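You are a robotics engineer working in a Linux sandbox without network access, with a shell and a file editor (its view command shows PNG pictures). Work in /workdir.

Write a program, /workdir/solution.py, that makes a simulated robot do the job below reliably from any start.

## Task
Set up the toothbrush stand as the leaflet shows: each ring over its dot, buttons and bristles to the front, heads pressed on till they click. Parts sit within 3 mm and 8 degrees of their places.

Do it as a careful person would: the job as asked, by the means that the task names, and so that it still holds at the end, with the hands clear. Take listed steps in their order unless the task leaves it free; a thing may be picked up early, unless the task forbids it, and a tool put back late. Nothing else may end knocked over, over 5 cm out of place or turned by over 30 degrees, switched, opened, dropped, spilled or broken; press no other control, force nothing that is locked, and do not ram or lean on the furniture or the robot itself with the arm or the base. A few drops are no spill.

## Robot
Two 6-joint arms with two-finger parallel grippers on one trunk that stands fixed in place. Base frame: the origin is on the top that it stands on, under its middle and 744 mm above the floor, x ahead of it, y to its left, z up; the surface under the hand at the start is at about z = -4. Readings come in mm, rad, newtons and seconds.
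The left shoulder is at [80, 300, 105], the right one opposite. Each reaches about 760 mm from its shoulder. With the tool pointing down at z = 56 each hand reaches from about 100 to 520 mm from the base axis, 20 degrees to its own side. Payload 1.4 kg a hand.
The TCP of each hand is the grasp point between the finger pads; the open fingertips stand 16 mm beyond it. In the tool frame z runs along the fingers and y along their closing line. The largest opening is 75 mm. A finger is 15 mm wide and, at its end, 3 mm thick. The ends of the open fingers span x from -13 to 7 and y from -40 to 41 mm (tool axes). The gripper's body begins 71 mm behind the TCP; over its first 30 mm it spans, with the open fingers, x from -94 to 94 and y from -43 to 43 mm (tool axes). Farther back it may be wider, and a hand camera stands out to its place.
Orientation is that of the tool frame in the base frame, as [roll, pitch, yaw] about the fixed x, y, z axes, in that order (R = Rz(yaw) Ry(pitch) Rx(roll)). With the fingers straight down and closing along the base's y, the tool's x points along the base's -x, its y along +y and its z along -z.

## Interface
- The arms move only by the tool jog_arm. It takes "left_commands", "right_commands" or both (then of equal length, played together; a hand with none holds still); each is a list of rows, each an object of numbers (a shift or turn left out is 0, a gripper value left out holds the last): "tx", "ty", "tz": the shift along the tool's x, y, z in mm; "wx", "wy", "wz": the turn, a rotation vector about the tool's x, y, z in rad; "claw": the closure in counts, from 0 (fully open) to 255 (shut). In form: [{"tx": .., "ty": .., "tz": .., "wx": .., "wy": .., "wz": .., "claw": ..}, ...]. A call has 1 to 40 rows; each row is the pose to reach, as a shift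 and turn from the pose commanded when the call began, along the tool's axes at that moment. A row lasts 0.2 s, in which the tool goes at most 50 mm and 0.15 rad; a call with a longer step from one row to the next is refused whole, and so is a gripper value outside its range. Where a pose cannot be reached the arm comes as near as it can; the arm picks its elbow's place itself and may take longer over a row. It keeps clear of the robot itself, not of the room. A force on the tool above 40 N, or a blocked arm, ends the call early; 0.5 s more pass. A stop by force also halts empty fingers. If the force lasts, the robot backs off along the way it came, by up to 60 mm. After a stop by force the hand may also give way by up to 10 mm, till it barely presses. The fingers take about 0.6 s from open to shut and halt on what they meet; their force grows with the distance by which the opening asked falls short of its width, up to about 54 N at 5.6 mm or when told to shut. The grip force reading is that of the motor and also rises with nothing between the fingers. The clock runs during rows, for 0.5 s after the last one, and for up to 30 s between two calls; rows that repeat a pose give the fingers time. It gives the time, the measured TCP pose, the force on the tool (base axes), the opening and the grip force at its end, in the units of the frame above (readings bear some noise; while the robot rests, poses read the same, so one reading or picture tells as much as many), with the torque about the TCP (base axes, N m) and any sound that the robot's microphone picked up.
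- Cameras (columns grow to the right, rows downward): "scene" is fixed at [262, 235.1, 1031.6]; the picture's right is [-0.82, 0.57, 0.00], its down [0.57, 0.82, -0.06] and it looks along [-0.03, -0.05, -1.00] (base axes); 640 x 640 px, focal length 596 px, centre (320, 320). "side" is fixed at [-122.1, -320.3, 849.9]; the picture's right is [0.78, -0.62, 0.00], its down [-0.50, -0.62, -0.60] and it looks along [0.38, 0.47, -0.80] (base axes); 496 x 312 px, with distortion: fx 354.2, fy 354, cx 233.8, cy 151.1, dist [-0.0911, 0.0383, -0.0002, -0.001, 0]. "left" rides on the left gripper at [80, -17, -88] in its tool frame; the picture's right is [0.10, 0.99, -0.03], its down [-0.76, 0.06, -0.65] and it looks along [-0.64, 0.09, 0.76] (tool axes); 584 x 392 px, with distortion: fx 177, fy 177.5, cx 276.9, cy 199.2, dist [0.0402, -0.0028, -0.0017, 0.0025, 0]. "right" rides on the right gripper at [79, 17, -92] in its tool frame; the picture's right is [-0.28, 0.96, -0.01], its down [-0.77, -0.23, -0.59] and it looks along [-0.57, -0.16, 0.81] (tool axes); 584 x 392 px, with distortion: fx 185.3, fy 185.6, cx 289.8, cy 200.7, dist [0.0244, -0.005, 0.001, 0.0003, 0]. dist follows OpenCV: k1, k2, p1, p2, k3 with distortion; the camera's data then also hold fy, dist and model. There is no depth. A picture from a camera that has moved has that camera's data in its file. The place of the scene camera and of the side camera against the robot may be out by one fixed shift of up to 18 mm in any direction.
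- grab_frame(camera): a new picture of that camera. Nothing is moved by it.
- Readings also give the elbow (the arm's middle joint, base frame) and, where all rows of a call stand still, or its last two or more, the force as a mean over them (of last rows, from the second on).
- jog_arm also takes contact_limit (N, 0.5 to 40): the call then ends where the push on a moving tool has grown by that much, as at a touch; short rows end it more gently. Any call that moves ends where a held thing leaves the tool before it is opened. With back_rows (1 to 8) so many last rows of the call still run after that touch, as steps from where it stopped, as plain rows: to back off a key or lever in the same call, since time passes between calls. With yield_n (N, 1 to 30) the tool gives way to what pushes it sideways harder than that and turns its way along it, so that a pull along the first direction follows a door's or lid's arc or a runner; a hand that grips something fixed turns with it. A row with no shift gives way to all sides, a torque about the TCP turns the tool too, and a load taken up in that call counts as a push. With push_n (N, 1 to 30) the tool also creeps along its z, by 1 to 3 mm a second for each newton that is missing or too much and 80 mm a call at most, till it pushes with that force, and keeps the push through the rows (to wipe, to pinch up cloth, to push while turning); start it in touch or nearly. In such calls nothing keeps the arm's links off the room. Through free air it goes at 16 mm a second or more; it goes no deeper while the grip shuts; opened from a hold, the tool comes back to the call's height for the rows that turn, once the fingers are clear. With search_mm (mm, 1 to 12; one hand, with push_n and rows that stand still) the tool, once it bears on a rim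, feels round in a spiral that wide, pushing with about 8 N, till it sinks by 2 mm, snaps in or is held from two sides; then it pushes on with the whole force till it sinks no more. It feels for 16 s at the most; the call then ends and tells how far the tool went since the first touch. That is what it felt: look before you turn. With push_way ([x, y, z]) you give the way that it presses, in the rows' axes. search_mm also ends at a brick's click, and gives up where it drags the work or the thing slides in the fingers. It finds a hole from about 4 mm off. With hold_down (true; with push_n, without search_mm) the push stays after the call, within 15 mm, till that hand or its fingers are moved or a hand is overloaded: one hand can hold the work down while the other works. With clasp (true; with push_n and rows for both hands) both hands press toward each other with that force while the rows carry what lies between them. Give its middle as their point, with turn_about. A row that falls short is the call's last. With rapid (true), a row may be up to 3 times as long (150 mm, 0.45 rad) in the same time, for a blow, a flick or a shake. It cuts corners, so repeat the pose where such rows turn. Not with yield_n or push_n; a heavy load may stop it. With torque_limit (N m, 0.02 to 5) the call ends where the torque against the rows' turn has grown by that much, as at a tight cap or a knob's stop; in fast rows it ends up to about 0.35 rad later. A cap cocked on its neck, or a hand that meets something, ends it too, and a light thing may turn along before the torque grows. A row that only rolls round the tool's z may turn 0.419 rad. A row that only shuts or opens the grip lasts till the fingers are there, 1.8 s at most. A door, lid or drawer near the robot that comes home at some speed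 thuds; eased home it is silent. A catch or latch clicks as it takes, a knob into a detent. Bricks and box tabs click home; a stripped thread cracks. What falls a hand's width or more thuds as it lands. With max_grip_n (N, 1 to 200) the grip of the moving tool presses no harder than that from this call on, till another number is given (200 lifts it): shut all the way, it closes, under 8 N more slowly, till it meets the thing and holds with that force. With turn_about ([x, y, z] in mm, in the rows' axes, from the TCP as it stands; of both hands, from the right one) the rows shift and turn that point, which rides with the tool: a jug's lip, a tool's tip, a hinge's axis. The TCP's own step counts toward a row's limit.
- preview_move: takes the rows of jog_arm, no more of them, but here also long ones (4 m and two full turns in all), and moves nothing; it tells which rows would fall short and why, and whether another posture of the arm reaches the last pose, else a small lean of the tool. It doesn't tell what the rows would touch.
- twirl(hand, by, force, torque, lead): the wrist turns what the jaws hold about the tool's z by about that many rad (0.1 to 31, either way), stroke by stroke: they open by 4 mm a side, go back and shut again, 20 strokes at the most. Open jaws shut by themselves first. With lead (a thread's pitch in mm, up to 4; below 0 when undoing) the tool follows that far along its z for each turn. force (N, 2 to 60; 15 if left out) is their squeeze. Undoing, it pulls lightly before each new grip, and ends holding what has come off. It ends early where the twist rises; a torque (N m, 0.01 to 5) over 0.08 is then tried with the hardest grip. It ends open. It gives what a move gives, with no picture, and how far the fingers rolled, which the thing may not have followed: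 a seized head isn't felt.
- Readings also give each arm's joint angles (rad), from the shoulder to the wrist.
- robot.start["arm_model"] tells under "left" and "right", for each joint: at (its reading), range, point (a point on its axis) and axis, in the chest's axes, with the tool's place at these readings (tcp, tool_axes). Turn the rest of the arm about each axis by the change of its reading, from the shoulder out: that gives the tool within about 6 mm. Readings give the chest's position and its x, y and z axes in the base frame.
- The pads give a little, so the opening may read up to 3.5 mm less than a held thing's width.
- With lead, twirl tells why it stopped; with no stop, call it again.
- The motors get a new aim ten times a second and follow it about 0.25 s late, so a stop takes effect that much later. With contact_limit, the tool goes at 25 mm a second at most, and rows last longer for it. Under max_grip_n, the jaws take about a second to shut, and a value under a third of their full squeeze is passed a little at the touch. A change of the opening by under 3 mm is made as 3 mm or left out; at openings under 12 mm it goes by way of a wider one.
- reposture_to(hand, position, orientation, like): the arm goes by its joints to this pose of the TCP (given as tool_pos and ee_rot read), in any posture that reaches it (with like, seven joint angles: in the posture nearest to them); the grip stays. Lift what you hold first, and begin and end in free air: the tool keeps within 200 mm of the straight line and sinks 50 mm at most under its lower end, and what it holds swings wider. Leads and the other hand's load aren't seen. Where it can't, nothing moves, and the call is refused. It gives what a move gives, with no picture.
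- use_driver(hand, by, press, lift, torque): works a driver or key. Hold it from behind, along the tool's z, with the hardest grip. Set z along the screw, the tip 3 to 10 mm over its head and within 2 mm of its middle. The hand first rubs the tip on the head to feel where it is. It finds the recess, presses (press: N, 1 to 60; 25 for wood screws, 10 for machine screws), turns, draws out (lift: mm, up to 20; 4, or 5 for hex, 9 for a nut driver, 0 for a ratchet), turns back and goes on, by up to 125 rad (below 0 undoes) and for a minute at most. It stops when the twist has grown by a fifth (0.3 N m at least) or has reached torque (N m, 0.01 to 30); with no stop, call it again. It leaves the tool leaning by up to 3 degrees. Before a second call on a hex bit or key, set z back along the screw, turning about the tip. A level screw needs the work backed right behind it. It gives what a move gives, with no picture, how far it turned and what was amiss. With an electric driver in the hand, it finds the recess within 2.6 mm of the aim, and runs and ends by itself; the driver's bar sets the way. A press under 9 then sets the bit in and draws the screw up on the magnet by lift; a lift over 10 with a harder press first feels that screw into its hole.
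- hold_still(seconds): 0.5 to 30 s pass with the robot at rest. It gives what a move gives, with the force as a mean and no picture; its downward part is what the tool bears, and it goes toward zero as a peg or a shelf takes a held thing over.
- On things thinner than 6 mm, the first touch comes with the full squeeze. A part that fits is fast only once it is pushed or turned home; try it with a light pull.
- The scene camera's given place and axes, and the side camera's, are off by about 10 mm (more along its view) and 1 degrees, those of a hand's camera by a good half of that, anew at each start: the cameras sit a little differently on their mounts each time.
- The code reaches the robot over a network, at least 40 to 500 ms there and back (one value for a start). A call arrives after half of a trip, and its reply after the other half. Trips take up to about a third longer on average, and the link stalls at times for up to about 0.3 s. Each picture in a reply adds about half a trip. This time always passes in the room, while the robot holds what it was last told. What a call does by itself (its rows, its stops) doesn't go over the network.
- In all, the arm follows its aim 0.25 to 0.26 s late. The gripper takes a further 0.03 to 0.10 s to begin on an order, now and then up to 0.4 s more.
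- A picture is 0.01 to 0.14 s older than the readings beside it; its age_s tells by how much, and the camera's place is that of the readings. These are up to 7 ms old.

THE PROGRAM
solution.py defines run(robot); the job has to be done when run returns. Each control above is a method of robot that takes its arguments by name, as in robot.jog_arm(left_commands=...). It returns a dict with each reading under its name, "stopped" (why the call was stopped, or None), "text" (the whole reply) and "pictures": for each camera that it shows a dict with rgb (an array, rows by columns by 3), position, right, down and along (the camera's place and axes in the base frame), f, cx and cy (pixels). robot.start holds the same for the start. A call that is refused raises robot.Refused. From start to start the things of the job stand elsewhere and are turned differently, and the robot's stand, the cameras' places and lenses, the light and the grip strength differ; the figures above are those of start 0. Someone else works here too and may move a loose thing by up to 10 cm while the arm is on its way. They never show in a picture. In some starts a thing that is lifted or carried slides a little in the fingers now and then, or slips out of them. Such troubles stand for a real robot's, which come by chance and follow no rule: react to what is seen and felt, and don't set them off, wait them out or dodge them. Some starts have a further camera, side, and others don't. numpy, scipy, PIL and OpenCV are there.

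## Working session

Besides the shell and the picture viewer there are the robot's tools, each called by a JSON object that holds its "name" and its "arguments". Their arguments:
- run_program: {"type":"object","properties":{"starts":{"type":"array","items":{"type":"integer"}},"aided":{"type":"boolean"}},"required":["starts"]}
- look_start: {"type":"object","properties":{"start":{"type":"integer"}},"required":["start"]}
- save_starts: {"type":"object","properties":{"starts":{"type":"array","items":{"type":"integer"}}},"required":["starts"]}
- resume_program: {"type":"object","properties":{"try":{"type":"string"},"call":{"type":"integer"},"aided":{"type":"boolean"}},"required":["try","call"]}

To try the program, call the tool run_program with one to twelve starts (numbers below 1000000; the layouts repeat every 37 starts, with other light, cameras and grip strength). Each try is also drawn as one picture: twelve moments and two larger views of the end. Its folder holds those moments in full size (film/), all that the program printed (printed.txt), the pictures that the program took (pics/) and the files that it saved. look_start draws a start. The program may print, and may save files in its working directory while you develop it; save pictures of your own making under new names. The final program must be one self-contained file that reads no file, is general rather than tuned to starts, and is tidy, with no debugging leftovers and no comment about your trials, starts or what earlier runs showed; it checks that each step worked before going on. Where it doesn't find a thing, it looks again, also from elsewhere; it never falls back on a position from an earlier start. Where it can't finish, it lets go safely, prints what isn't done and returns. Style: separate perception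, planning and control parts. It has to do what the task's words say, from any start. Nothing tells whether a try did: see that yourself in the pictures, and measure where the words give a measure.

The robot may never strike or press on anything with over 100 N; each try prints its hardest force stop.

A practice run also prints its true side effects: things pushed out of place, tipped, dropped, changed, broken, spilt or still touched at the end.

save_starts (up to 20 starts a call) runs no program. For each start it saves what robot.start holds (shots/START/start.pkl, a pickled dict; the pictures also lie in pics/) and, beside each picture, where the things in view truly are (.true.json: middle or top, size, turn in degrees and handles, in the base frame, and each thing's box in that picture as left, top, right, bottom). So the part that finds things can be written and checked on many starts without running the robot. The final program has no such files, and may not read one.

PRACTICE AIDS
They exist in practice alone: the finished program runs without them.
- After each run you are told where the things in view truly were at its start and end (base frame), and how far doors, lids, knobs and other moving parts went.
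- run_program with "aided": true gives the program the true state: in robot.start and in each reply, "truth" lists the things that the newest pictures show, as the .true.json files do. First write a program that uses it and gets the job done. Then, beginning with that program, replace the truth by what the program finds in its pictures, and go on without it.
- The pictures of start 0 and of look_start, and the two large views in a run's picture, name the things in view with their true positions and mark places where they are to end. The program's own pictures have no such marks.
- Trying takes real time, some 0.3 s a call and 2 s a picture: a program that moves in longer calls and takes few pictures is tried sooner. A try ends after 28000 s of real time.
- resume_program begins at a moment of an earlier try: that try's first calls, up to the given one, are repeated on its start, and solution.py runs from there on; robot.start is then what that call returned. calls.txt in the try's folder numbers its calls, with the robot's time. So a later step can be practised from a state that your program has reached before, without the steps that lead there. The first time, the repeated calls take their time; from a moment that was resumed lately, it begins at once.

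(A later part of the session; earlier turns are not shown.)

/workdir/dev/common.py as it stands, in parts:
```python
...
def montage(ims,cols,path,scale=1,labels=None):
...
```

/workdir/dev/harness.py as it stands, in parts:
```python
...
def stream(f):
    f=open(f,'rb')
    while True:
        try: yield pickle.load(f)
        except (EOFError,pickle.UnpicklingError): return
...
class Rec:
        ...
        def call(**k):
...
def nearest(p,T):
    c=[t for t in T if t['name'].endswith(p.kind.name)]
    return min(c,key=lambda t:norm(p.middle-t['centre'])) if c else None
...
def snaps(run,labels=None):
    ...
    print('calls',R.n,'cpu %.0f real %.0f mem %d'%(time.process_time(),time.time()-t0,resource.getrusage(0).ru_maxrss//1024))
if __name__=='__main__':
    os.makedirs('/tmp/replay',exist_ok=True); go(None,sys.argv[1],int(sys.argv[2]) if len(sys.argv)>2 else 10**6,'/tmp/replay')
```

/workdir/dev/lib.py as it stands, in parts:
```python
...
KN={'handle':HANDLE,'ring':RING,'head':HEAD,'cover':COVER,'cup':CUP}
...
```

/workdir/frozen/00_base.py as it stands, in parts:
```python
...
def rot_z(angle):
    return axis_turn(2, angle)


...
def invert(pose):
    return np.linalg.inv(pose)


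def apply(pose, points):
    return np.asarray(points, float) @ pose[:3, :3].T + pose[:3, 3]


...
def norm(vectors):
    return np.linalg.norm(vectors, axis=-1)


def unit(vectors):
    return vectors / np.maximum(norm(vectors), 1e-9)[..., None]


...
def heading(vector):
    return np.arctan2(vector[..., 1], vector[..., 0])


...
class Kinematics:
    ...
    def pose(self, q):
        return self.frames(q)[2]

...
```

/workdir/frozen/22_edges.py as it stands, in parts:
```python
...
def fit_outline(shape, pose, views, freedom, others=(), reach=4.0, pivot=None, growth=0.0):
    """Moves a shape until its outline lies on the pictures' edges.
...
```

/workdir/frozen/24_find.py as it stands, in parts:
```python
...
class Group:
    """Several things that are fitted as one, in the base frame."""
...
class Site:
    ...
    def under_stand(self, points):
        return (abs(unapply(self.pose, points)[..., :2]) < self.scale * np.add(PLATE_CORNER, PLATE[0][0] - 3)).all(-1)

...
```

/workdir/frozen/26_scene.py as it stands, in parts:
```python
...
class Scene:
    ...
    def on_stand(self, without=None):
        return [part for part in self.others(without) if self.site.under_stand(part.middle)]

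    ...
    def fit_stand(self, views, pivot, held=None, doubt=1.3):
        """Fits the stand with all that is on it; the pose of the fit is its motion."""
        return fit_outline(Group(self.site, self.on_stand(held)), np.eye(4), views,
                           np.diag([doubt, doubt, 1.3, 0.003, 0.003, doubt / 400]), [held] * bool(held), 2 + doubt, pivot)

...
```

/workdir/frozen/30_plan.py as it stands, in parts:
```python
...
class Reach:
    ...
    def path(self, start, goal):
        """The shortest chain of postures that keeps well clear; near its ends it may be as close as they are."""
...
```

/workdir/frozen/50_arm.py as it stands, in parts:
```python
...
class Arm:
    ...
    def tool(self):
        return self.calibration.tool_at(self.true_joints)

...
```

View /workdir/pics/a.png

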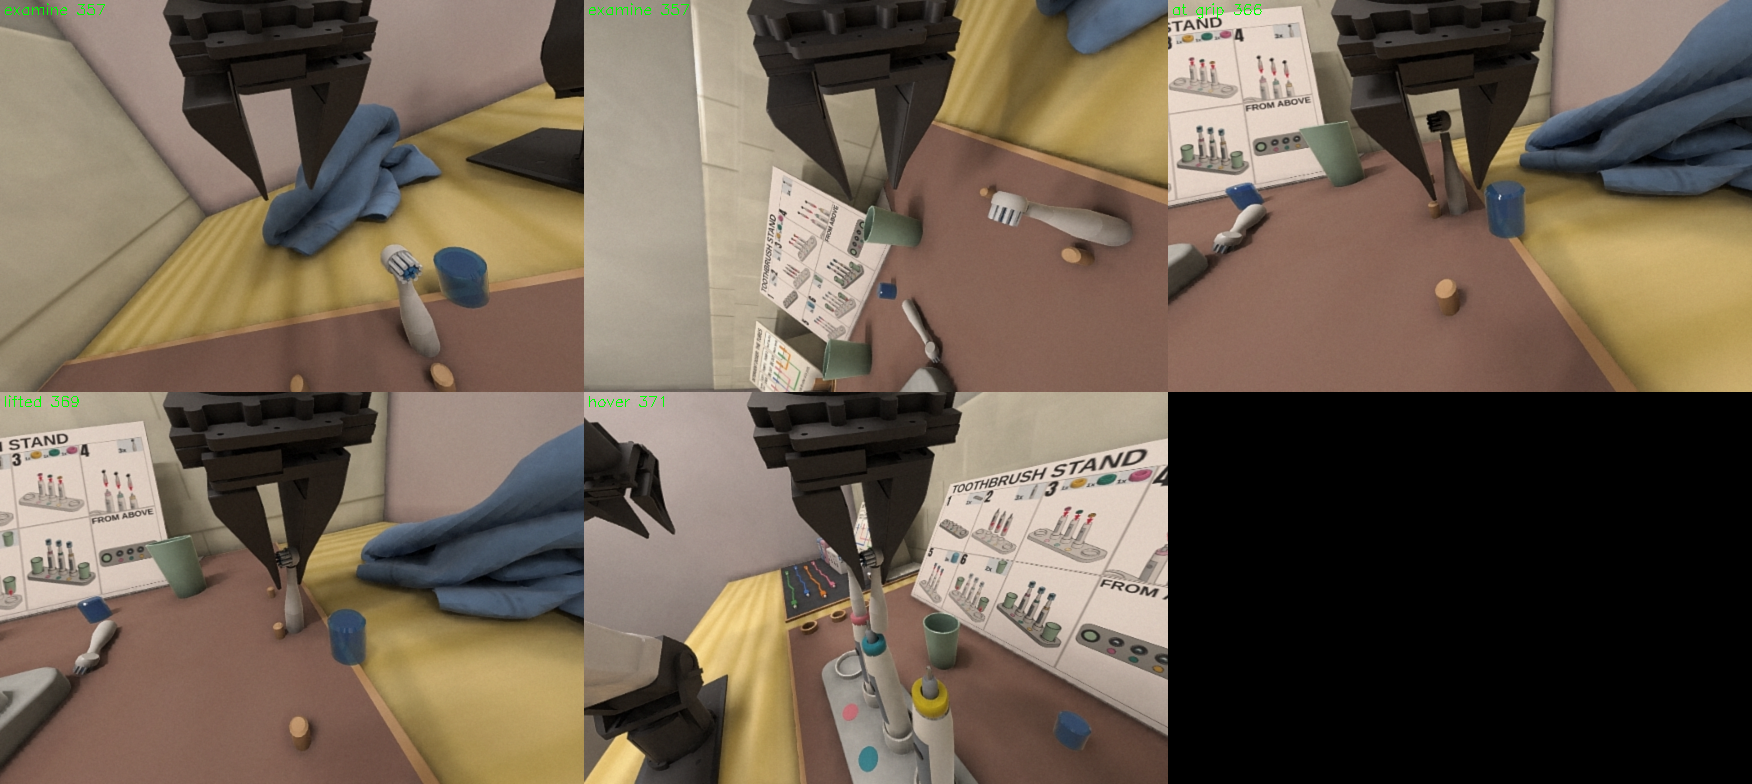

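```bash
cd /workdir/dev && for s in 0 1 3 5 6 7; do echo "== $s"; grep -E "^[0-9]+ hover" ../runs/024_start$s/log.txt | sed -E 's/^([0-9]+) hover [a-z]+ ([a-z]{2})[a-z]* .*\{d(.*)\}.*/\1\2\3/' | tr -s ' ' | tr '\n' '|'; echo; grep -E " jam " ../runs/024_start$s/log.txt | awk '{printf "%s:%s ",$1,$4}'; echo; done; awk '$1>=335 && $1<=482' ../runs/024_start7/log.txt | cut -c1-170 | grep -v -E "watch|examine" | head -70
```

```text
== 0
94ha[ 0.9 -1.7 2.2] dy1 t1|130ha[-1.5 -0.2 1.2] dy1 t1|159ha[-1.1 -1.4 1.5] dy1 t1|185ha[-0.2 -0.8 2.7] dy-0 t1|219ri[ 0.5 -0.6 2.8] t1|247ri[-0.4 0.2 3.3] t1|276ri[ 0.3 -0.2 2.1] t0|326he[0.1 0.1 0.5] dy1 t0|371he[ 1.9 5.8 28.6] dy-2 t13|500he[-0.3 -2.6 2.5] dy7 t4|525he[3.2 0.6 0.3] dy-0 t3|579he[-2.9 -2.1 1.3] dy-89 t93|606he[-0.8 0.7 1.9] dy-85 t91|627he[-0.8 -1.5 2.4] dy89 t92|652he[-2.7 -1.6 2.8] dy93 t96|696he[-1.5 -0.9 2.7] dy-94 t90|728he[-3.1 -0.2 16. ] dy4 t5|756he[ 0.5 -3.5 0.7] dy93 t92|781he[-0.7 -0.6 4.3] dy9 t0|806co[-2.2 -1. 1. ] t1|838co[-0.3 1. 0.7] t1|
381:head 392:head 403:head 414:head 425:head 
== 1
94ha[ 0.3 -2.2 -0.3] dy2 t1|129ha[-1. -0.1 0.5] dy-24 t1|157ha[-0.6 -0.1 0.4] dy6 t1|183ha[-0.8 -0.3 0.7] dy1 t1|210ha[-1.8 0.9 1.7] dy1 t1|241ri[-1.8 -0.6 0.6] t0|540ri[-0.9 -1.3 1.6] t1|577ri[-2.5 -0.9 0.8] t1|638he[-0.9 -0.2 2.6] dy-1 t1|683he[ 0.5 -0.9 3.6] dy2 t1|730he[-0.3 -0.1 1. ] dy-2 t1|776co[-2.1 -0.6 2.6] t0|804co[-2.6 -0.5 1.2] t0|836co[-1.6 -1.9 0.1] t0|
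584:ring 592:ring 600:ring 608:ring 
== 3
92ha[-0.9 1.7 1.1] dy-1 t1|124ha[-0.6 0.9 1.1] dy1 t1|156ha[-0.2 1.2 -0.6] dy-1 t2|188ri[-1.1 1. 1.2] t0|221ri[-0.9 1.9 0.8] t1|249ri[-0.5 0.9 1.9] t1|285he[-1.1 -0.6 0.3] dy2 t2|329he[ 0.4 0.9 -0.5] dy1 t1|368he[-2. -0.4 0.2] dy-11 t1|420co[-0. 2.1 -0.7] t0|451co[-1.8 3.1 -0. ] t0|485co[-1.2 2.1 0.6] t0|529cu[-2. 2.8 0.9] t1|587cu[-0.2 0.4 0.7] t87|611cu[-1.1 0. 2.8] t1|

== 5
89ha[-2.9 -1.3 2.2] dy-0 t1|122ha[-2.3 -2.5 2.1] dy2 t2|150ha[-1.7 0.8 1.4] dy1 t1|180ha[-3.4 -0.4 3.4] dy-1 t2|205ha[-3.1 -0.8 2.8] dy-0 t2|236ri[-2.9 -1.2 2.8] t1|268ri[-4.4 0.3 3.1] t0|298ri[-3.7 -0.2 3. ] t0|330he[-2.6 0. 1.4] dy1 t2|368he[-2.6 0.2 0.9] dy0 t2|414he[-1.3 0.6 2. ] dy-0 t1|458co[-3.4 0.4 1.9] t2|487co[-3.3 -0.5 1.4] t2|517co[-1.9 0.1 1.3] t0|549cu[-2.5 1.1 3. ] t1|578cu[-2.1 -0.6 2.6] t1|

== 6
94ha[-0.4 0.5 -1.5] dy-1 t0|137ha[ 0.3 -0.4 0.7] dy-1 t1|165ha[-1.6 0.2 1.6] dy-7 t0|188ha[-1.1 -1. 1.8] dy-0 t1|219ha[-1. -0.2 -0.2] dy-0 t0|270ri[-1.5 -0.6 2.9] t0|301ri[-2.1 -0.1 2. ] t0|334ri[-1.5 1.3 0.9] t0|367he[-1.4 0.6 1.7] dy2 t1|407he[-1. -0.2 0.8] dy-1 t1|448he[-1.1 -0.1 2.2] dy-0 t1|486co[-2.8 -0.4 0.7] t0|513co[-2.5 -0.9 2.1] t0|543co[-1.4 -0.1 2.3] t0|574cu[-3.5 -0.2 0.8] t0|602cu[-0.5 -1.4 2. ] t1|

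== 7
95ha[-0.3 0.1 0.6] dy-0 t1|126ha[-0.2 -0.4 4.5] dy-0 t1|157ha[-0.3 1.3 -0.3] dy1 t1|190ri[-0. 0.5 1.1] t1|219ri[-0.2 -1.3 1.8] t0|266ri[-0.2 1.2 1.2] t0|296he[1.5 0.5 1.3] dy-1 t1|337he[ 0.2 -0.1 -0.6] dy2 t1|419he[1.4 0.1 1.5] dy0 t0|445he[ 0.3 0.9 -0.1] dy-1 t0|514co[ 0.9 -0.6 1.3] t2|573cu[-1.8 -0.7 1.3] t2|603cu[0.4 0.7 2.2] t1|

335 lifted white head [ 229 -153   67] y132 t1 s0.65 {d[-1.  -1.5  1.2] dy2 t2}
337 hover white head [242 146 231] y-174 t1 s0.65 {d[ 0.2 -0.1 -0.6] dy2 t1} 13.40
337    target 0.76 0.49 [-2.26  1.98 -1.94]
345    lower 9.00 [-0.51  0.05 -0.84] [1.8 2.3 1.3]
346    lower -0.50 [0.85 1.14 3.51] [1.5 2.  2.2]
347 down white head [242 149 204] y-175 t1 s0.65 {d[ 0.5 -1.1  0. ] dy1 t1}
348    press 3.00 [-1.1 -1.6  0.5] [-2.7  -3.15  3.54] False
349    press 6.00 [-2.4 -2.1  2.6] [-1.27 -3.29  3.45] False
350    press 9.00 [-2.2 -1.9  5.2] [ 1.65 -0.89  4.09] False
351    press 12.00 [-0.3  1.3  8.1] [ 2.03 -1.02  4.11] False
352    press 15.00 [-0.7  0.6 11.9] [ 1.9  -1.33  4.3 ] False
353    press 18.00 [-0.1  0.7 15.2] [ 1.41 -0.94  4.49] False
354    press 21.00 [-0.2 -1.2 17.9] [0.93 0.51 4.37] False
355    press 24.00 [-0.2 -0.9 18.6] [ 0.81 -0.59  4.78] False
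356    press 27.00 [-0.4 -0.7 21.8] [-0.54 -1.1   3.19] False
357    press 30.00 [-0.4  0.8 24.7] [ 1.17 -1.03 -0.24] False
358    press 33.00 [ 0.   0.8 26.8] [ 1.33 -0.13 -0.74] False
359    press 36.00 [-0.1  0.3 29.8] [-0.1   0.17 -0.23] False
360    press 32.00 [-0.9 -0.7 27.5] [ 1.09 -0.63 -0.87] False
361    press 28.00 [-0.3 -0.1 25.1] [-0.46 -0.14 -1.24] False
362    press 24.00 [-0.4 -2.8 21.3] [-0.49 -0.76  2.46] False
363    press 20.00 [-1.2 -1.6 17.9] [-1.23  1.36  4.04] False
364    press 16.00 [-2.4 -2.  11.6] [-1.02  0.53  3.91] False
365    press 12.00 [-0.7 -0.1  8.7] [0.   1.03 4.  ] False
366    press 8.00 [ 0.3 -0.5  7.4] [-0.83  1.79  3.95] False
367    press 4.00 [1.1 1.7 6.1] [-0.85  5.68  3.74] False
368    press 0.00 [1.1 1.5 2.5] [-0.56  5.29  2.97] False
374    found white head [244 146 194] y169 t0 s0.00 {d[ 5.7 -9.1 -6.8] dy-13 t14}
379    found white head [244 146 194] y175 t0 s0.00 {d[ 5.7 -9.5 -7. ] dy-7 t14}
379 PRINT white head (middle): the white head is not where it should be
383 search white [241. 153.  34.]
388    found white head [ 341 -278    7] y-56 t89 s0.00 {d[  56.4 -132.5  -35.2] dy32 t0}
392    found white head [ 342 -279    7] y-58 t88 s0.00 {d[  56.6 -132.6  -35.1] dy30 t0}
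396    found white head [ 257 -328    6] y-40 t89 s0.13 {d[ -28.4 -182.3  -35.6] dy48 t0}
400    found white head [ 256 -329    7] y-39 t90 s0.08 {d[ -28.6 -182.8  -35.5] dy49 t0}
400    last white head [586 360  43] y110 t0 s0.36 {d[ 347.9  159.5 -148.9] dy-76 t0}
404    found white head [ 285 -145   44] y-87 t0 s0.35 {d[0.1 1.2 1.7] dy1 t0}
408    found white head [ 285 -144   44] y-88 t0 s0.55 {d[-0.2  1.7  1.8] dy0 t0}
408 plan white head (middle) right 4.68 False
414 at grip white head [ 285 -144   44] y-88 t0 s0.55 {d[-0.1  1.7  1.8] dy0 t0} 0.70 [-0.2  0.4  0.7]
415 gripped 12.90 14.68 [1.3 0.3 1.2]
417 lifted white head [ 286 -145   69] y-88 t0 s0.55 {d[0.6 0.5 1. ] dy-0 t0}
419 hover white head [213 -95  55] y-165 t0 s0.55 {d[1.4 0.1 1.5] dy0 t0} 12.90
423    lower -0.50 [-0.07 -0.17  0.84] [0.  0.1 0.8]
429    found white head [214 -94  43] y-166 t0 s0.72 {d[1.3 0.8 1. ] dy-1 t0}
429 plan white head (middle) left 1.29 True
440 at grip white head [214 -95  43] y-166 t0 s0.72 {d[1.4 0.5 1.2] dy-1 t0} 1.02 [ 0.6 -2.2  0.2]
441 gripped 13.20 14.68 [ 0.5 -2.8  0.4]
443 lifted white head [214 -94  68] y-166 t0 s0.72 {d[0.7 1.1 1.1] dy-1 t0}
445 hover white head [243 144 227] y-175 t0 s0.72 {d[ 0.3  0.9 -0.1] dy-1 t0} 13.20
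445    target 0.79 0.89 [ 0.7  -0.39 -0.7 ]
451    lower 9.00 [-0.63  1.41  1.78] [-0.2 -0.5  1.6]
452    lower -0.50 [-0.18  0.37  0.38] [ 0.6 -0.6  0.8]
453 down white head [245 146 202] y-174 t0 s0.72 {d[0.5 1.1 0.2] dy-1 t0}
454    press 3.00 [-0.4 -0.7 -0.3] [-0.7   0.24 -0.47] False
455    press 6.00 [-0.2 -0.2  0.1] [-1.19  1.58 -3.65] False
456    press 9.00 [ 0.5 -0.7  1.8] [-2.3   1.24 -7.61] False
457    press 12.00 [-0.6  0.3  9.2] [ 0.03 -0.24 -8.05] False
458    press 15.00 [-1.4 -1.   9.6] [ 0.6  -0.85 -7.98] False
459    press 18.00 [-0.8 -1.6 13.6] [ 0.44 -0.67 -8.14] False
460    press 21.00 [-0.4 -1.2 16.9] [ 0.17 -0.59 -8.12] False
461    press 24.00 [ 0.3 -0.4 16.8] [ 0.23 -0.63 -8.45] False
462    press 27.00 [-0.8 -0.9 20. ] [-0.04 -0.75 -9.61] False
463    press 30.00 [ 0.2 -1.8 21.8] [ -0.27  -0.13 -11.36] False
464    press 33.00 [-0.6 -1.6 25.1] [ -0.03  -0.49 -11.46] False
465    press 36.00 [-0.6 -2.  28.4] [ -0.1   -0.37 -11.4 ] False
466    press 39.00 [-1.1 -1.2 30.9] [  0.02  -0.68 -11.39] False
467    press 42.00 [ 0.1 -1.9 32.7] [  0.35  -0.73 -11.34] False
468    press 45.00 [ 0.3 -1.6 32. ] [  0.31  -0.94 -11.19] False
469    press 41.00 [-0.2 -1.5 31.9] [  0.5   -0.87 -11.35] False
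```

```bash
cd /workdir/dev && grep -B32 "verify white head (right)" ../runs/024_start3/log.txt | cut -c1-150 | grep -v -E "watch|press -"; echo; awk '$1>=175 && $1<=470' ../runs/024_start1/log.txt | cut -c1-150 | grep -v -E "watch|examine|lifted" | head -60
```

```text
346    press 5.00 [-0.9 -0.9  5. ] [ 1.12 -0.05 -8.38] True
347    press 1.00 [-1.3 -1.3  2.4] [ 1.05 -0.37 -9.1 ] True
353 examine white head [332 102 194] y169 t0 s0.67 {d[ 1.1 -0.2 -0.9] dy1 t1}
353    found white head [331 103 196] y167 t0 s0.69 {d[-0.2  0.7  1.1] dy-1 t1}
353 verify white head (middle) 0.99 -2.34
357 examine white head [ 374 -228   45] y156 t0 s0.80 {d[-1.2 -0.4  0.9] dy-2 t0}
357    found white head [ 373 -228   45] y157 t0 s0.78 {d[-1.8  0.2  1.1] dy-1 t0}
357 plan white head (right) right 1.36 True
363 at grip white head [ 373 -228   45] y157 t0 s0.78 {d[-1.6  0.   1. ] dy-1 t0} 0.28 [0.1 0.8 1. ]
364 gripped 13.00 14.63 [-0.2  0.7  0.8]
366 lifted white head [ 374 -227   71] y157 t1 s0.78 {d[-4.1 -1.4  0.5] dy-11 t1}
368 hover white head [319  51 230] y170 t0 s0.78 {d[-2.  -0.4  0.2] dy-11 t1} 13.00
368    target 0.91 0.85 [ 1.02 -0.01 -0.54]
371    lower 9.00 [-1.55  0.57 -1.54] [1.7 1.9 1.1]
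372    lower -0.50 [0.67 1.84 3.65] [1.6 1.6 2.3]
373 down white head [322  50 207] y169 t1 s0.78 {d[-1.1 -1.   0.7] dy-12 t1}
374    press 3.00 [-1.1 -2.4  0.3] [-3.59 -4.23  0.7 ] False
375    press 6.00 [ 0.2 -0.5  2.2] [-3.44 -3.77  0.73] False
376    press 9.00 [0.5 0.  4.8] [-3.62 -2.75  0.52] False
377    press 12.00 [-0.6  0.4  7.2] [-1.34 -1.74 -1.43] False
378    press 15.00 [ 0.8  0.2 13.4] [ 0.52  0.94 -2.63] False
379    press 18.00 [-0.8  0.2 16.2] [-0.1  -0.24 -3.39] False
380 HEARD snap None
380    press 21.00 [-0.3 -0.5 14. ] [-1.89 -1.34 -7.4 ] True
381    press 17.00 [-1.1 -0.9 15.4] [-0.4  -0.06 -7.67] True
382    press 13.00 [-0.7 -1.  12.5] [-0.84 -0.27 -7.79] True
383    press 9.00 [-0.9 -1.1  9.9] [-0.37 -0.46 -8.3 ] True
384    press 5.00 [-2.  -1.3  4.3] [-0.43 -1.19 -8.55] True
385    press 1.00 [-1.7 -2.2  0.2] [-0.03 -1.61 -9.19] True
391 examine white head [321  47 194] y169 t0 s0.78 {d[ 0.5 -0.  -0.9] dy-12 t1}
391    found white head [321  49 194] y-179 t0 s0.63 {d[ 0.2  1.6 -0.9] dy-0 t1}
391 verify white head (right) -0.98 11.36

178 at grip white handle [263 193  96] y-171 t0 s0.79 {d[-1.1 -0.5  0.8] dy0 t0} 0.79 [-0.6  0.3  0.1]
179 gripped 23.20 26.18 [ 1.6 -0.3  2.5]
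183 hover white handle [262 195 129] y-165 t1 s0.79 {d[-0.8 -0.3  0.7] dy1 t1} 23.20
183    target 0.85 0.32 [ 0.02 -0.68  0.65]
187    lower 20.00 [-0.27  0.49 -0.24] [ 0.9  1.  -0.7]
188    lower 11.00 [ 0.32  0.48 -0.43] [1.  0.3 0.2]
189    lower -0.50 [ 0.36  0.44 -0.16] [1.  0.4 0.3]
190 down white handle [263 193  96] y-165 t0 s0.79 {d[-0.8  0.1  0.8] dy1 t0}
196    found white handle [263 192  96] y-166 t0 s0.62 {d[-1.2 -0.9  0.6] dy0 t0}
196 verify white handle (middle) -0.11 -0.55
200    found white handle [204 493  79] y160 t0 s0.77 {d[-2.5  0.6  0.8] dy1 t0}
200 plan white handle (left) left 1.36 True
205 at grip white handle [203 493  79] y160 t0 s0.77 {d[-2.6  0.6  0.5] dy1 t0} 0.66 [ 0.6  1.9 -0.1]
206 gripped 24.40 26.18 [1.7 0.6 1.7]
210 hover white handle [249 247 129] y-166 t1 s0.77 {d[-1.8  0.9  1.7] dy1 t1} 24.40
210    target 0.88 0.57 [-1.08 -0.46  0.83]
214    lower 20.00 [ 0.3   0.27 -0.15] [-0.2  0.7 -0.7]
215    lower 11.00 [ 1.33  1.32 -0.34] [ 0.1 -0.8 -1. ]
216    lower -0.50 [0.94 0.78 0.2 ] [0.  1.3 1.2]
217 down white handle [249 246  96] y-165 t0 s0.77 {d[-1.3  0.7  1.3] dy1 t1}
223    found white handle [250 245  96] y-166 t0 s0.63 {d[-1.5 -0.5  0.5] dy-0 t0}
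223 verify white handle (left) -0.23 -1.04
227    found yellow ring [296 402   9] y0 t0 s0.80 {d[-1.6 -0.   1.5] t0}
227 plan yellow ring (right) left 2.22 True
236 at grip yellow ring [296 402   9] y0 t0 s0.80 {d[-1.7 -0.   1.2] t0} 1.07 [-0.6  0.6  3.9]
237 gripped 19.30 20.02 [-0.3  0.   4.3]
241 hover yellow ring [277 141 189] y15 t0 s0.80 {d[-1.8 -0.6  0.6] t0} 19.20
241    target 0.92 0.48 [ 1.09 -0.65 -0.94]
245    lower 27.00 [ 0.08  0.12 -1.47] [ 0.1 -0.1  0.4]
246    lower 18.00 [-0.55  0.03 -1.59] [1.2 0.  1.2]
247    lower -0.50 [-0.66  0.14  2.12] [ 0.2 -0.9  2.7]
248 down yellow ring [277 141 147] y15 t0 s0.80 {d[-2.  -1.2  1.2] t1}
254    found yellow ring [277 141 147] y15 t0 s0.87 {d[-1.1 -0.9  0.8] t0}
254 verify yellow ring (right) 0.29 0.00
318    found teal ring [148 361   9] y0 t0 s0.93 {d[-1.9 -1.5  1.1] t0}
378 plan teal ring (middle) left 3.86 True
389 at grip teal ring [148 362   9] y0 t0 s0.93 {d[-2.  -1.3  0.9] t0} 1.68 [-1.6  2.   8.9]
390 gripped 20.00 20.02 [0.9 0.8 6.1]
393 HEARD None stopped in row 5 (left hand): the held thing left the tool; the commanded pose is now the measured one
394 PRINT teal ring (middle): the left arm was stopped: stopped in row 5 (left hand): the held thing left the tool; the commanded pose is now the meas
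399 search teal [192. 378.  15.]
399    last teal ring [159 370   9] y0 t0 s0.92 {d[-2.2 -0.6  1.5] t0}
463    found teal ring [160 371   9] y0 t0 s0.99 {d[-1.3  0.4  0.8] t0}
```

```bash
cd /workdir/dev && cat > tr2.py <<'E'
"tr2.py run first last : per call, the true poses of the things within 130 mm of the TCP's plumb line"
from harness import *
it=stream(f'/workdir/runs/{sys.argv[1]}/calls.pkl'); last=next(it); a,b=map(int,sys.argv[2:4]); R=float(sys.argv[4]) if len(sys.argv)>4 else 30
for i,(n,k,r) in enumerate(it,1):
    if 'left_tool_pos' in r: last=r
    if i>b: break
    if i<a: continue
    h='left' if 'left_commands' in k or 'left' in k.values() else 'right'; tcp=np.array(last[h+'_tool_pos'])
    print(i,n[0],tcp.round(1),np.array(last[h+'_wrist_force']),last[h+'_gripper_width'],*[f"{t['name'].split()[-1][:2]}{np.int_(t['centre'])}y{t['yaw']:.0f}t{t['tilt']}" for t in r.get('truth') or [] if 'yaw' in t and t['name'].split()[-1] in KN and norm((tcp-t['centre'])[:2])<R],r.get('heard') or '')
E
python tr2.py 024_start7 343 370; python tr2.py 024_start3 363 366;  awk '$1>=570 && $1<=622' ../runs/024_start1/log.txt | cut -c1-150 | grep -v -E "watch|examine"
```

```text
343 j [248.3 138.6 203.1] [1.7 2.7 0.8] 13.4 ri[244 146 152]y-158t0 ha[244 146 100]y-84t0 he[243 151 213]y-86t2 
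344 j [247.7 137.4 203.7] [2.  1.7 0.8] 13.4 ri[244 146 152]y-158t0 ha[244 146 100]y-84t0 he[242 150 214]y-86t2 
345 j [248.1 136.5 198.6] [1.8 2.3 1.3] 13.4 ri[244 146 152]y-158t0 ha[244 146 100]y-84t0 he[242 149 209]y-86t2 
346 j [248.8 137.5 193.3] [1.5 2.  2.2] 13.4 ri[245 147 152]y-158t1 ha[245 147 100]y-84t1 he[242 150 204]y-86t1 
347 g [248.8 137.5 193.3] [1.5 2.  2.2] 13.4 ri[245 147 152]y-158t1 ha[245 147 100]y-84t1 he[242 150 204]y-86t1 
348 j [246.4 133.  192.7] [-1.1 -1.6  0.5] 13.4 ri[243 143 152]y-158t1 ha[243 144 100]y-84t1 he[240 145 204]y-86t2 
349 j [248.2 132.6 191.7] [-2.4 -2.1  2.6] 13.4 ri[243 143 152]y-158t1 ha[244 144 100]y-84t1 he[240 145 204]y-86t2 
350 j [251.3 134.6 191.1] [-2.2 -1.9  5.2] 13.4 ri[245 145 152]y-158t1 ha[245 146 100]y-84t1 he[243 148 204]y-86t2 
351 j [251.7 134.3 190.2] [-0.3  1.3  8.1] 13.4 ri[245 145 152]y-158t1 ha[245 146 100]y-84t1 he[243 148 204]y-86t2 
352 j [251.6 133.8 189.5] [-0.7  0.6 11.9] 13.4 ri[245 145 152]y-158t1 ha[245 146 100]y-84t1 he[243 148 204]y-86t2 
353 j [251.3 134.  188.8] [-0.1  0.7 15.2] 13.4 ri[245 145 152]y-158t1 ha[245 146 100]y-84t1 he[243 148 204]y-86t2 
354 j [251.4 135.1 187.7] [-0.2 -1.2 17.9] 13.4 ri[246 147 152]y-158t1 ha[246 147 100]y-84t1 he[243 150 204]y-86t1 
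355 j [251.6 133.7 187.2] [-0.2 -0.9 18.6] 13.4 ri[246 146 152]y-158t1 ha[245 146 100]y-84t1 he[243 149 204]y-86t1 
356 j [250.8 132.8 184.8] [-0.4 -0.7 21.8] 13.4 ri[245 146 151]y-158t1 ha[245 146 100]y-84t1 he[243 149 204]y-86t2 
357 j [252.5 132.7 180.5] [-0.4  0.8 24.7] 13.4 ri[246 145 152]y-158t1 ha[246 146 100]y-84t1 he[244 148 204]y-87t1 
358 j [252.8 133.4 179.1] [ 0.   0.8 26.8] 13.4 ri[247 146 152]y-158t1 ha[246 146 100]y-84t1 he[244 148 204]y-87t1 
359 j [251.9 133.4 178.6] [-0.1  0.3 29.8] 13.4 ri[246 146 152]y-158t1 ha[246 146 100]y-84t1 he[244 148 204]y-87t1 
360 j [252.4 133.1 179.1] [-0.9 -0.7 27.5] 13.4 ri[246 146 152]y-158t1 ha[246 146 100]y-84t1 he[244 148 204]y-87t1 
361 j [250.9 133.8 179.9] [-0.3 -0.1 25.1] 13.4 ri[246 146 152]y-158t1 ha[246 146 100]y-84t1 he[243 148 204]y-87t1 
362 j [250.5 133.6 184.7] [-0.4 -2.8 21.3] 13.4 ri[246 147 151]y-158t1 ha[246 147 100]y-84t1 he[243 149 204]y-87t1 
363 j [249.7 135.9 187.6] [-1.2 -1.6 17.9] 13.4 ri[245 147 152]y-158t1 ha[245 147 100]y-84t1 he[243 150 204]y-86t1 
364 j [249.7 135.3 188.8] [-2.4 -2.  11.6] 13.4 ri[245 146 151]y-158t0 ha[245 147 100]y-84t0 he[242 149 204]y-86t2 
365 j [250.2 136.2 190.1] [-0.7 -0.1  8.7] 13.4 ri[245 147 152]y-158t0 ha[245 147 100]y-84t0 he[242 149 204]y-86t2 
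366 j [248.7 137.4 191.3] [ 0.3 -0.5  7.4] 13.4 ri[244 147 152]y-158t1 ha[244 147 100]y-84t1 he[241 150 204]y-86t2 
367 j [248.4 141.6 192.3] [1.1 1.7 6.1] 13.4 ri[244 151 152]y-158t2 ha[245 149 100]y-84t2 he[242 153 204]y-86t2 
368 j [248.1 141.5 193.3] [1.1 1.5 2.5] 13.4 ri[244 151 152]y-158t2 ha[245 150 100]y-84t2 he[242 153 204]y-86t2 
369 j [248.  141.  193.1] [-0.2 -0.1  0.7] 32.5 ri[244 146 152]y-158t0 ha[245 146 100]y-84t0 he[238 155 201]y-88t14 
370 j [258.8 115.4 199.4] [1.5 1.3 1.5] 32.5 ha[249  91 100]y-85t0 ri[249  91 152]y-119t0 
363 g [ 373.3 -227.4   40.7] [0.1 0.8 1. ] 33.2 he[ 375 -228   44]y-112t0 
364 j [ 376.7 -225.    41.8] [-0.2  0.7  0.8] 13.0 he[ 377 -226   45]y-102t0 
365 j [ 377.6 -224.3   69.3] [ 1.4  0.2 -1.4] 13.0 he[ 378 -226   71]y-102t1 
366 g [ 377.6 -224.3   69.3] [ 1.4  0.2 -1.4] 13.0 he[ 378 -226   71]y-102t1 
572 at grip pink ring [230 403   9] y0 t0 s0.58 {d[-1.9 -0.7  0.6] t0} 4.96 [-2.1 -0.8 13.2]
573 gripped 20.00 20.02 [-1.5 -0.8 11.4]
575 lifted pink ring [229 403  24] y0 t0 s0.58 {d[-1.5  0.3  1.2] t0}
577 hover pink ring [249 245 182] y45 t2 s0.58 {d[-2.5 -0.9  0.8] t1} 20.00
577    target 0.90 0.80 [-0.2  -1.3  -0.36]
582    lower 27.00 [ 7.35 -1.85  1.84] [ 0.3 -0.2  1.8]
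583    lower 18.00 [11.18 -3.54  7.1 ] [0.5 0.4 4.5]
584 jam pink ring [260 241 171] y45 t4 s0.58 {d[-2.  -0.1  0.3] t24}
590    lower 27.00 [ 5.35 -2.04  0.34] [1.  0.3 1.3]
591    lower 18.00 [ 8.19 -2.87  6.42] [ 0.8 -0.1  4.8]
592 jam pink ring [260 241 171] y45 t3 s0.58 {d[-1.4 -0.5 -0.4] t27}
597    lower 27.00 [ 3.34 -0.07  0.63] [-0.3 -1.   1. ]
598    lower 18.00 [ 1.96 -0.34 -0.28] [0.4 0.3 1.5]
599    lower -0.50 [12.16 -3.02 11.78] [0.3 0.6 8.4]
600 jam pink ring [258 241 157] y45 t5 s0.58 {d[-1.6 -0.5 -0.6] t22}
605    lower 27.00 [-0.4   0.12 -2.31] [0.8 0.9 0.6]
606    lower 18.00 [-0.14  0.14 -0.66] [2.  0.2 1.5]
607    lower -0.50 [ 6.21 -1.79  4.68] [0.1 0.1 1.8]
608 jam pink ring [256 245 150] y45 t2 s0.58 {d[-1.8 -1.1 -0.6] t12}
613    lower 27.00 [-1.47  0.14 -0.41] [ 0.6 -0.3  0.8]
614    lower 18.00 [-0.16  0.82 -0.65] [ 0.3 -0.9  1.5]
615    lower -0.50 [ 0.4  -0.27  1.34] [0.4 0.8 1.4]
616 down pink ring [250 242 147] y45 t0 s0.58 {d[-1.6 -0.3 -1. ] t9}
622    found pink ring [249 246 147] y45 t0 s0.88 {d[-0.6 -1.1  0.5] t0}
622 verify pink ring (left) -0.02 -0.00
```

```bash
cd /workdir/dev && cat t50.py | head -30; cat > t55.py <<'E'
"dataset of hover events over the stand"
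from harness import *
import glob
def events(pats=('021_*','024_*'),kinds=(RING,HEAD,COVER)):
    for pat in pats:
      for d in sorted(glob.glob('../runs/'+pat)):
        run=os.path.basename(d)
        for l,n,V,S,p,T in snaps(run,('hover',)):
            if n>900: break
            if p.kind not in kinds or not S.site.under_stand(p.middle): continue
            t=nearest(p,T); col=[o for o in S.on_stand(p) if norm((o.middle-p.middle)[:2])<12]
            if not t or norm(p.middle-t['centre'])>7 or t['tilt']>4 or not col: continue
            ts=[(o,nearest(o,T)) for o in col]; ts=[(o,u) for o,u in ts if u and norm(o.middle-u['centre'])<7 and u['tilt']<3]
            if ts: yield run,n,V[0],S,p,col,np.mean([o.middle-u['centre'] for o,u in ts],0)-(p.middle-t['centre'])
if __name__=='__main__':
    R={}
    for run,n,v,S,p,col,err in events():
        foot=p.pose[:3,3]; B=rot_z(heading(foot-v.eye)); top=foot-13*UP; rest=[o for o in S.parts if o not in col]
        G=Group(S.site,col); G.things=col; sight=unit(top-v.eye); cross=np.c_[B[:,1],np.cross(sight,B[:,1]),sight]
        def fit(G,F,oth,rot=(0.003,0.003,0.003),pose=np.eye(4),at=top):
            f=fit_outline(G,pose,[v],block_diag(F,np.diag(rot)),oth,3.3,at); return apply(f.pose@invert(pose),at)-at
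        A=Group(S.site,S.on_stand(p))
        est={'none':0*err,'now':apply(S.fit_stand([v],foot,p).pose,foot)-foot,'cross':fit(A,cross*[1.3,1.3,0.01],[p]),'col':fit(G,cross*[1.3,1.3,0.01],rest,(.01,.01,0)),'colfree':fit(G,1.3*np.eye(3),rest,(.01,.01,0)),
             'col z.3':fit(G,np.diag([1.3,1.3,.3]),rest,(.01,.01,0)),'allrot':fit(A,1.3*np.eye(3),[p],(.01,.01,.01))}
        s2=unit(foot-v.eye); c2=np.c_[B[:,1],np.cross(s2,B[:,1]),s2]
        h=fit(p.shape,c2*[1,1,.01],(),(.02,.02,.05*p.kind.keyed),p.pose,foot); hz=fit(p.shape,np.diag([1,1,.3]),(),(.02,.02,.05*p.kind.keyed),p.pose,foot)
        est['col+hand']=est['col']-h; est['now+hand']=est['now']-h; est['colz+handz']=est['col z.3']-hz; est['hand']=-h
        for k,e in est.items(): R.setdefault(k,[]).append(np.r_[(err+e)@B,STEPS.index(p.kind),np.degrees(np.arcsin(-sight[2]))])
    for k,r in R.items():
        r=np.array(r); print('%-11s'%k,*['%d: m%s s%s x%.1f |'%((r[:,3]==j).sum(),r[r[:,3]==j,:3].mean(0).round(1),r[r[:,3]==j,:3].std(0).round(1),norm(r[r[:,3]==j,:2]).max()) for j in (1,2,3)])
    print([np.percentile(r[r[:,3]==j,4],(0,50,100)) for j in (1,2,3)])
E
python t55.py
```

```text
from harness import *
lib.debug=lambda *a:None
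mode=sys.argv[1]
if mode!='sqrt':
    g=dict(lin=1,sq=1.6)[mode]
    src=open('../src/22_edges.py').read().replace("    slope = norm(profile[:, 2:] - profile[:, :-2])\n",f"    mean=np.maximum(profile.mean(1,keepdims=True),0)+12; profile=(np.maximum(profile,0)+12)**{g}/{g}/mean**({g}-.5)*11\n    slope = norm(profile[:, 2:] - profile[:, :-2])\n").replace('view.levels','view.rgb.astype(np.float32)')
    exec(src,lib.__dict__)
rows=[]
for run in sys.argv[2:]:
    for l,n,V,S,p,T in snaps(run,('hover',)):
        v=V[0]; placed=[q for q in S.others(p) if S.site.under_stand(q.middle)]; foot=p.pose[:3,3]
        v.doubt=.05; R=v.tool[:3,:3]
        f=lib.fit_outline(p.shape,p.pose,[v],block_diag(R*[1.3,.5,1.3],R*[.01,.015,.01]),(),3,pivot=v.tool[:3,3])
        g=lib.fit_outline(Group(S.site,placed),np.eye(4),[v],np.diag([1.3,1.3,1.3,.003,.003,.003]),[p],3,pivot=foot)
        under=[q for q in placed if norm((q.middle-foot)[:2])<12 and q.kind is HANDLE]
        if under: tb=under[0].middle; tt=np.array(nearest(under[0],T)['centre']) if nearest(under[0],T) else tb*np.nan
        else: tb=S.site.pose[:3,3]+[0,0,20*S.site.scale]; tt=np.array([t for t in T if t['name'].endswith('stand')][0]['centre'])
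        mid=lambda P:apply(P,p.shape.middle+[.6*(p.kind is HEAD),0,0]); true=nearest(p,T)['centre']-tt; F=rot_z(heading(foot-v.eye)); dt=apply(g.pose,foot)-foot
        e0=(mid(p.pose)-tb-true)@F; dh=(mid(f.pose)-mid(p.pose))@F; rows.append(np.r_[e0,e0+dh,e0+dh-dt@F])
        if os.environ.get('V'): print(run[-2:],n,p.kind.name[:4],'open',e0.round(1),'held',dh.round(1),'%.2f'%f.support,'tgt',(dt@F).round(1),'%.2f'%g.support,'->',rows[-1][6:].round(1))
rows=np.array(rows); rows=rows[abs(rows).max(1)<9]; print(mode,len(rows),'mean',rows.mean(0),'\n   sd',rows.std(0))
none        24: m[ 0.1  0.3 -0.7] s[1.1 0.7 0.7] x2.4 | 23: m[-0.2  0.   0.2] s[1.7 1.  1.1] x4.0 | 21: m[ 0.6 -0.5  0.4] s[1.3 0.9 0.8] x2.9 |
now         24: m[ 0.4 -0.1 -0.7] s[1.  0.6 0.7] x2.3 | 23: m[-0.2  0.4 -0.1] s[1.6 0.9 1.2] x3.6 | 21: m[ 0.4 -0.3  0.4] s[1.2 0.6 1. ] x2.9 |
cross       24: m[ 0.3 -0.1 -0.5] s[1.  0.5 0.7] x2.3 | 23: m[-0.4  0.3  0. ] s[1.6 1.  1.2] x3.9 | 21: m[ 0.5 -0.3  0.3] s[1.2 0.6 0.8] x2.5 |
col         24: m[ 0.2 -0.  -0.7] s[1.  0.5 0.7] x2.3 | 23: m[-0.4  0.4 -0.1] s[1.5 0.8 1.1] x3.9 | 21: m[ 0.5 -0.2  0.2] s[1.2 0.6 0.8] x2.5 |
colfree     24: m[ 0.6 -0.  -1.1] s[1.  0.5 0.8] x3.0 | 23: m[-0.1  0.4 -0.2] s[1.3 0.8 1.1] x3.0 | 21: m[ 0.7 -0.2  0. ] s[1.4 0.6 0.9] x2.7 |
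col z.3     24: m[ 0.3 -0.  -0.8] s[1.  0.5 0.7] x2.4 | 23: m[-0.6  0.4  0.1] s[1.4 0.8 1.1] x3.6 | 21: m[ 0.4 -0.2  0.3] s[1.2 0.6 0.8] x2.1 |
allrot      24: m[ 0.5 -0.  -0.7] s[0.9 0.6 0.7] x2.3 | 23: m[-0.1  0.4 -0.1] s[1.6 0.9 1.1] x3.6 | 21: m[ 0.4 -0.3  0.4] s[1.2 0.6 1. ] x2.9 |
col+hand    24: m[ 0.3  0.1 -0.5] s[1.  0.5 0.6] x2.2 | 23: m[-0.5  0.2 -0.2] s[1.5 0.8 0.9] x4.2 | 21: m[ 0.4 -0.2 -0.2] s[1.2 0.6 0.7] x2.4 |
now+hand    24: m[ 0.6  0.  -0.5] s[0.9 0.5 0.7] x2.2 | 23: m[-0.2  0.2 -0.2] s[1.6 0.9 1. ] x3.4 | 21: m[ 0.3 -0.2  0. ] s[1.2 0.6 0.8] x3.0 |
colz+handz  24: m[ 0.7  0.1 -0.8] s[1.  0.5 0.7] x2.9 | 23: m[-1.1  0.2  0.1] s[1.4 0.8 1. ] x4.2 | 21: m[ 0.  -0.2  0.1] s[1.4 0.6 0.7] x2.6 |
hand        24: m[ 0.3  0.4 -0.5] s[1.  0.8 0.6] x2.7 | 23: m[-0.3 -0.1  0.1] s[1.7 0.9 0.9] x4.3 | 21: m[ 0.5 -0.5  0. ] s[1.3 0.9 0.6] x2.8 |
[array([33.67, 40.4 , 45.47]), array([16.2 , 32.36, 45.07]), array([12.9 , 26.28, 35.51])]
```

```bash
cd /workdir/dev
awk '$1>=500 && $1<=800' ../runs/024_start0/log.txt | cut -c1-150 | grep -v -E "watch|examine|lifted|lower|press" ; python tr2.py 024_start1 564 573 | cut -c1-150; python - <<'E'
from harness import *
ims=[];lab=[]
for run,ns in (('024_start3',(363,)),('024_start1',(389,572)),('024_start0',(464,))):
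  for l,n,V,S,p,T in snaps(run,('at grip',)):
    if n in ns:
        for v in V: ims.append(v.rgb[::-1,::-1]); lab.append(f'{l} {n}'); print(v.posture.joints,v.posture.pull*1e3,v.tool[:3,2],v.tool[:3,1])
montage(ims,2,'a.png',1.0,lab)
E
```

```text
500 hover white head [ 229 -146   47] y157 t2 s0.77 {d[-0.3 -2.6  2.5] dy7 t4} 12.90
511    found white head [ 234 -140   44] y150 t0 s0.80 {d[ 1.7 -1.   1.6] dy-0 t0}
511 plan white head (right) right 1.38 True
520 at grip white head [ 233 -140   44] y150 t0 s0.80 {d[ 1.3 -1.3  1.9] dy-0 t0} 0.63 [-0.1 -0.2 -1.1]
521 gripped 13.60 14.78 [ 0.5 -1.5  0.2]
525 hover white head [274  40 217] y174 t3 s0.80 {d[3.2 0.6 0.3] dy-0 t3} 13.60
525    target 0.85 0.95 [ 1.25  1.79 -0.88]
535 down white head [283  43 204] y173 t0 s0.80 {d[1.9 0.4 1.5] dy-0 t0}
542 HEARD snap None
555    found white head [281  42 196] y174 t0 s0.73 {d[ 1.4 -0.8  1.6] dy1 t0}
555 verify white head (right) -0.61 0.88
559    found white head [365 106  15] y-5 t88 s0.57 {d[-0.5  0.   2.4] dy-86 t92}
559 plan white head (middle) left 14.02 False
573 at grip white head [365 106  15] y-5 t88 s0.57 {d[13.5 -1.2  2.4] dy-83 t90} 2.63 [-0.3  0.5  0.1]
574 gripped 13.30 14.95 [ 0.2  0.7 -0.6]
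579 hover white head [377 318  22] y-180 t90 s0.57 {d[-2.9 -2.1  1.3] dy-89 t93} 13.30
592    found white head [378 317  14] y168 t91 s0.84 {d[-1.3  0.3  1.3] dy-101 t92}
592 plan white head (middle) left 6.97 False
601 at grip white head [378 317  15] y168 t91 s0.84 {d[-1.3 -0.2  1.8] dy-101 t92} 0.52 [1.2 0.4 0.4]
602 gripped 12.90 14.95 [ 1.9  0.5 -0.2]
606 hover white head [380 312  31] y-175 t89 s0.84 {d[-0.8  0.7  1.9] dy-85 t91} 12.90
615    found white head [379 309  15] y-1 t89 s0.72 {d[-1.8 -0.5  1.7] dy89 t92}
615 plan white head (middle) left 10.37 False
622 at grip white head [379 310  15] y-1 t89 s0.72 {d[-1.7 -0.2  1.8] dy89 t92} 0.70 [0.9 0.2 0.1]
623 gripped 13.30 14.95 [ 0.1 -0.6 -0.6]
627 hover white head [382 308  29] y-122 t90 s0.72 {d[-0.8 -1.5  2.4] dy89 t92} 13.30
636    found white head [378 311  15] y-124 t88 s0.72 {d[-1.5  0.6  2.5] dy87 t92}
636 plan white head (middle) left 10.57 False
646 at grip white head [379 311  16] y-124 t88 s0.72 {d[-1.1  1.   2.6] dy87 t92} 1.19 [1.7 0.9 0.1]
647 gripped 13.30 14.95 [1.7 0.3 1. ]
652 hover white head [ 208 -139   23] y-119 t91 s0.72 {d[-2.7 -1.6  2.8] dy93 t96} 13.30
663 PRINT white head (middle): the left arm was stopped: row 1 (row 1: the arm can't take that pose from this posture; short by 0.0 mm and 0.07 rad)
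671    found white head [ 225 -135   16] y-104 t93 s0.63 {d[ 0.9 -0.4  3.1] dy107 t92}
677 plan white head (middle) right 9.57 False
690 at grip white head [ 225 -135   15] y-104 t93 s0.63 {d[ 0.8 -0.4  2.4] dy107 t92} 1.96 [-3.4  1.2  9.9]
691 gripped 13.60 14.95 [-2.2  1.6  4.9]
696 hover white head [ 231 -139   23] y-124 t91 s0.63 {d[-1.5 -0.9  2.7] dy-94 t90} 13.60
710    found white head [ 234 -137   15] y64 t92 s0.88 {d[-1.5  0.1  2.1] dy94 t92}
710 plan white head (middle) right 7.76 False
722 at grip white head [ 234 -138   15] y64 t92 s0.88 {d[-2.  -0.5  2.4] dy94 t92} 1.86 [-0.7  0.6  0.1]
723 gripped 13.30 14.95 [-0.9 -0.1  0.7]
728 hover white head [ 228 -145   59] y-172 t2 s0.88 {d[-3.1 -0.2 16. ] dy4 t5} 11.90
730 HEARD None stopped in row 5 (right hand): the held thing left the tool; the commanded pose is now the measured one
731 PRINT white head (middle): the right arm was stopped: stopped in row 5 (right hand): the held thing left the tool; the commanded pose is now the m
737 search white [ 230. -145.   18.]
737    last white head [ 278 -162   15] y-99 t92 s0.91 {d[-0.3  0.3  2. ] dy93 t92}
741    found white head [ 278 -162   14] y-99 t91 s0.82 {d[-0.1 -0.3  1.5] dy93 t92}
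741 plan white head (middle) right 10.98 False
751 at grip white head [ 278 -162   15] y-99 t91 s0.82 {d[-0.1 -0.1  1.6] dy93 t92} 1.47 [ 0.9 -0.9  3.5]
752 gripped 13.30 14.95 [ 1.7 -1.1  3.4]
756 hover white head [ 320 -155   29] y180 t90 s0.82 {d[ 0.5 -3.5  0.7] dy93 t92} 12.90
765    found white head [ 321 -155   16] y-180 t91 s0.75 {d[ 0.1 -2.5  2.9] dy92 t92}
765 plan white head (middle) right 10.45 False
775 at grip white head [ 321 -155   16] y-180 t91 s0.75 {d[-0.4 -2.6  2.8] dy92 t92} 1.53 [ 1.5 -0.5  1.6]
776 gripped 13.30 14.95 [ 0.4 -1.2  1. ]
781 hover white head [ 228 -140   56] y-149 t0 s0.75 {d[-0.7 -0.6  4.3] dy9 t0} 13.30
792    found blue cover [118  16  12] y0 t0 s0.81 {d[-1.8 -1.2  2.2] t0}
792 plan blue cover (left) left 1.43 True
564 j [224.8 412.9  24.6] [-0.3 -0.2  7.7] 34.0 ri[232 404   8]y146t0 
565 j [225.1 412.5  24.5] [-1.8  0.7  8.4] 34.0 ri[232 404   8]y146t0 
566 j [224.7 414.   24.3] [-0.7 -1.1  9.3] 33.9 ri[232 404   8]y146t0 
567 j [225.1 412.8  24.4] [-1.7 -0.5  8.3] 33.9 ri[232 404   8]y146t0 
568 j [224.5 413.9  24.3] [-0.6 -0.4 10. ] 33.9 ri[232 404   8]y146t0 
569 j [225.  413.1  24.1] [-3.   0.  10.7] 33.7 ri[232 404   8]y146t0 
570 j [225.1 412.9  24.1] [-2.8 -0.4 10.6] 33.9 ri[232 404   8]y146t0 
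571 j [225.2 412.9  24.1] [-2.1 -0.8 13.2] 33.7 ri[232 404   8]y146t0 
572 g [225.2 412.9  24.1] [-2.1 -0.8 13.2] 33.7 ri[232 404   8]y146t0 
573 j [228.4 415.6  23.9] [-1.5 -0.8 11.4] 20.0 ri[231 403   8]y146t0 
[ 0.14 -0.06  2.28  0.4  -0.27 -0.4 ] [  1.61  15.2    8.47 -11.21 -15.93 -11.05] [ 0.4   0.3  -0.87] [-0.6  0.8 -0. ]
[ 1.06 -0.12  2.46  1.04  0.12 -0.37] [ 11.39  18.46  18.94 -53.67   7.    -6.89] [-0.04 -0.31 -0.95] [-0.99  0.13  0.  ]
[ 0.65 -0.24  2.43  0.92  0.32  1.57] [ -1.48  24.35  30.66 -71.12  -1.9   20.45] [ 0.18 -0.26 -0.95] [ 0.79  0.61 -0.02]
[0.67 0.61 1.43 1.1  0.03 0.38] [  3.16 -14.48  -6.86 -77.61   3.39   9.36] [ 0.02 -0.03 -1.  ] [-0.28  0.96 -0.04]
```

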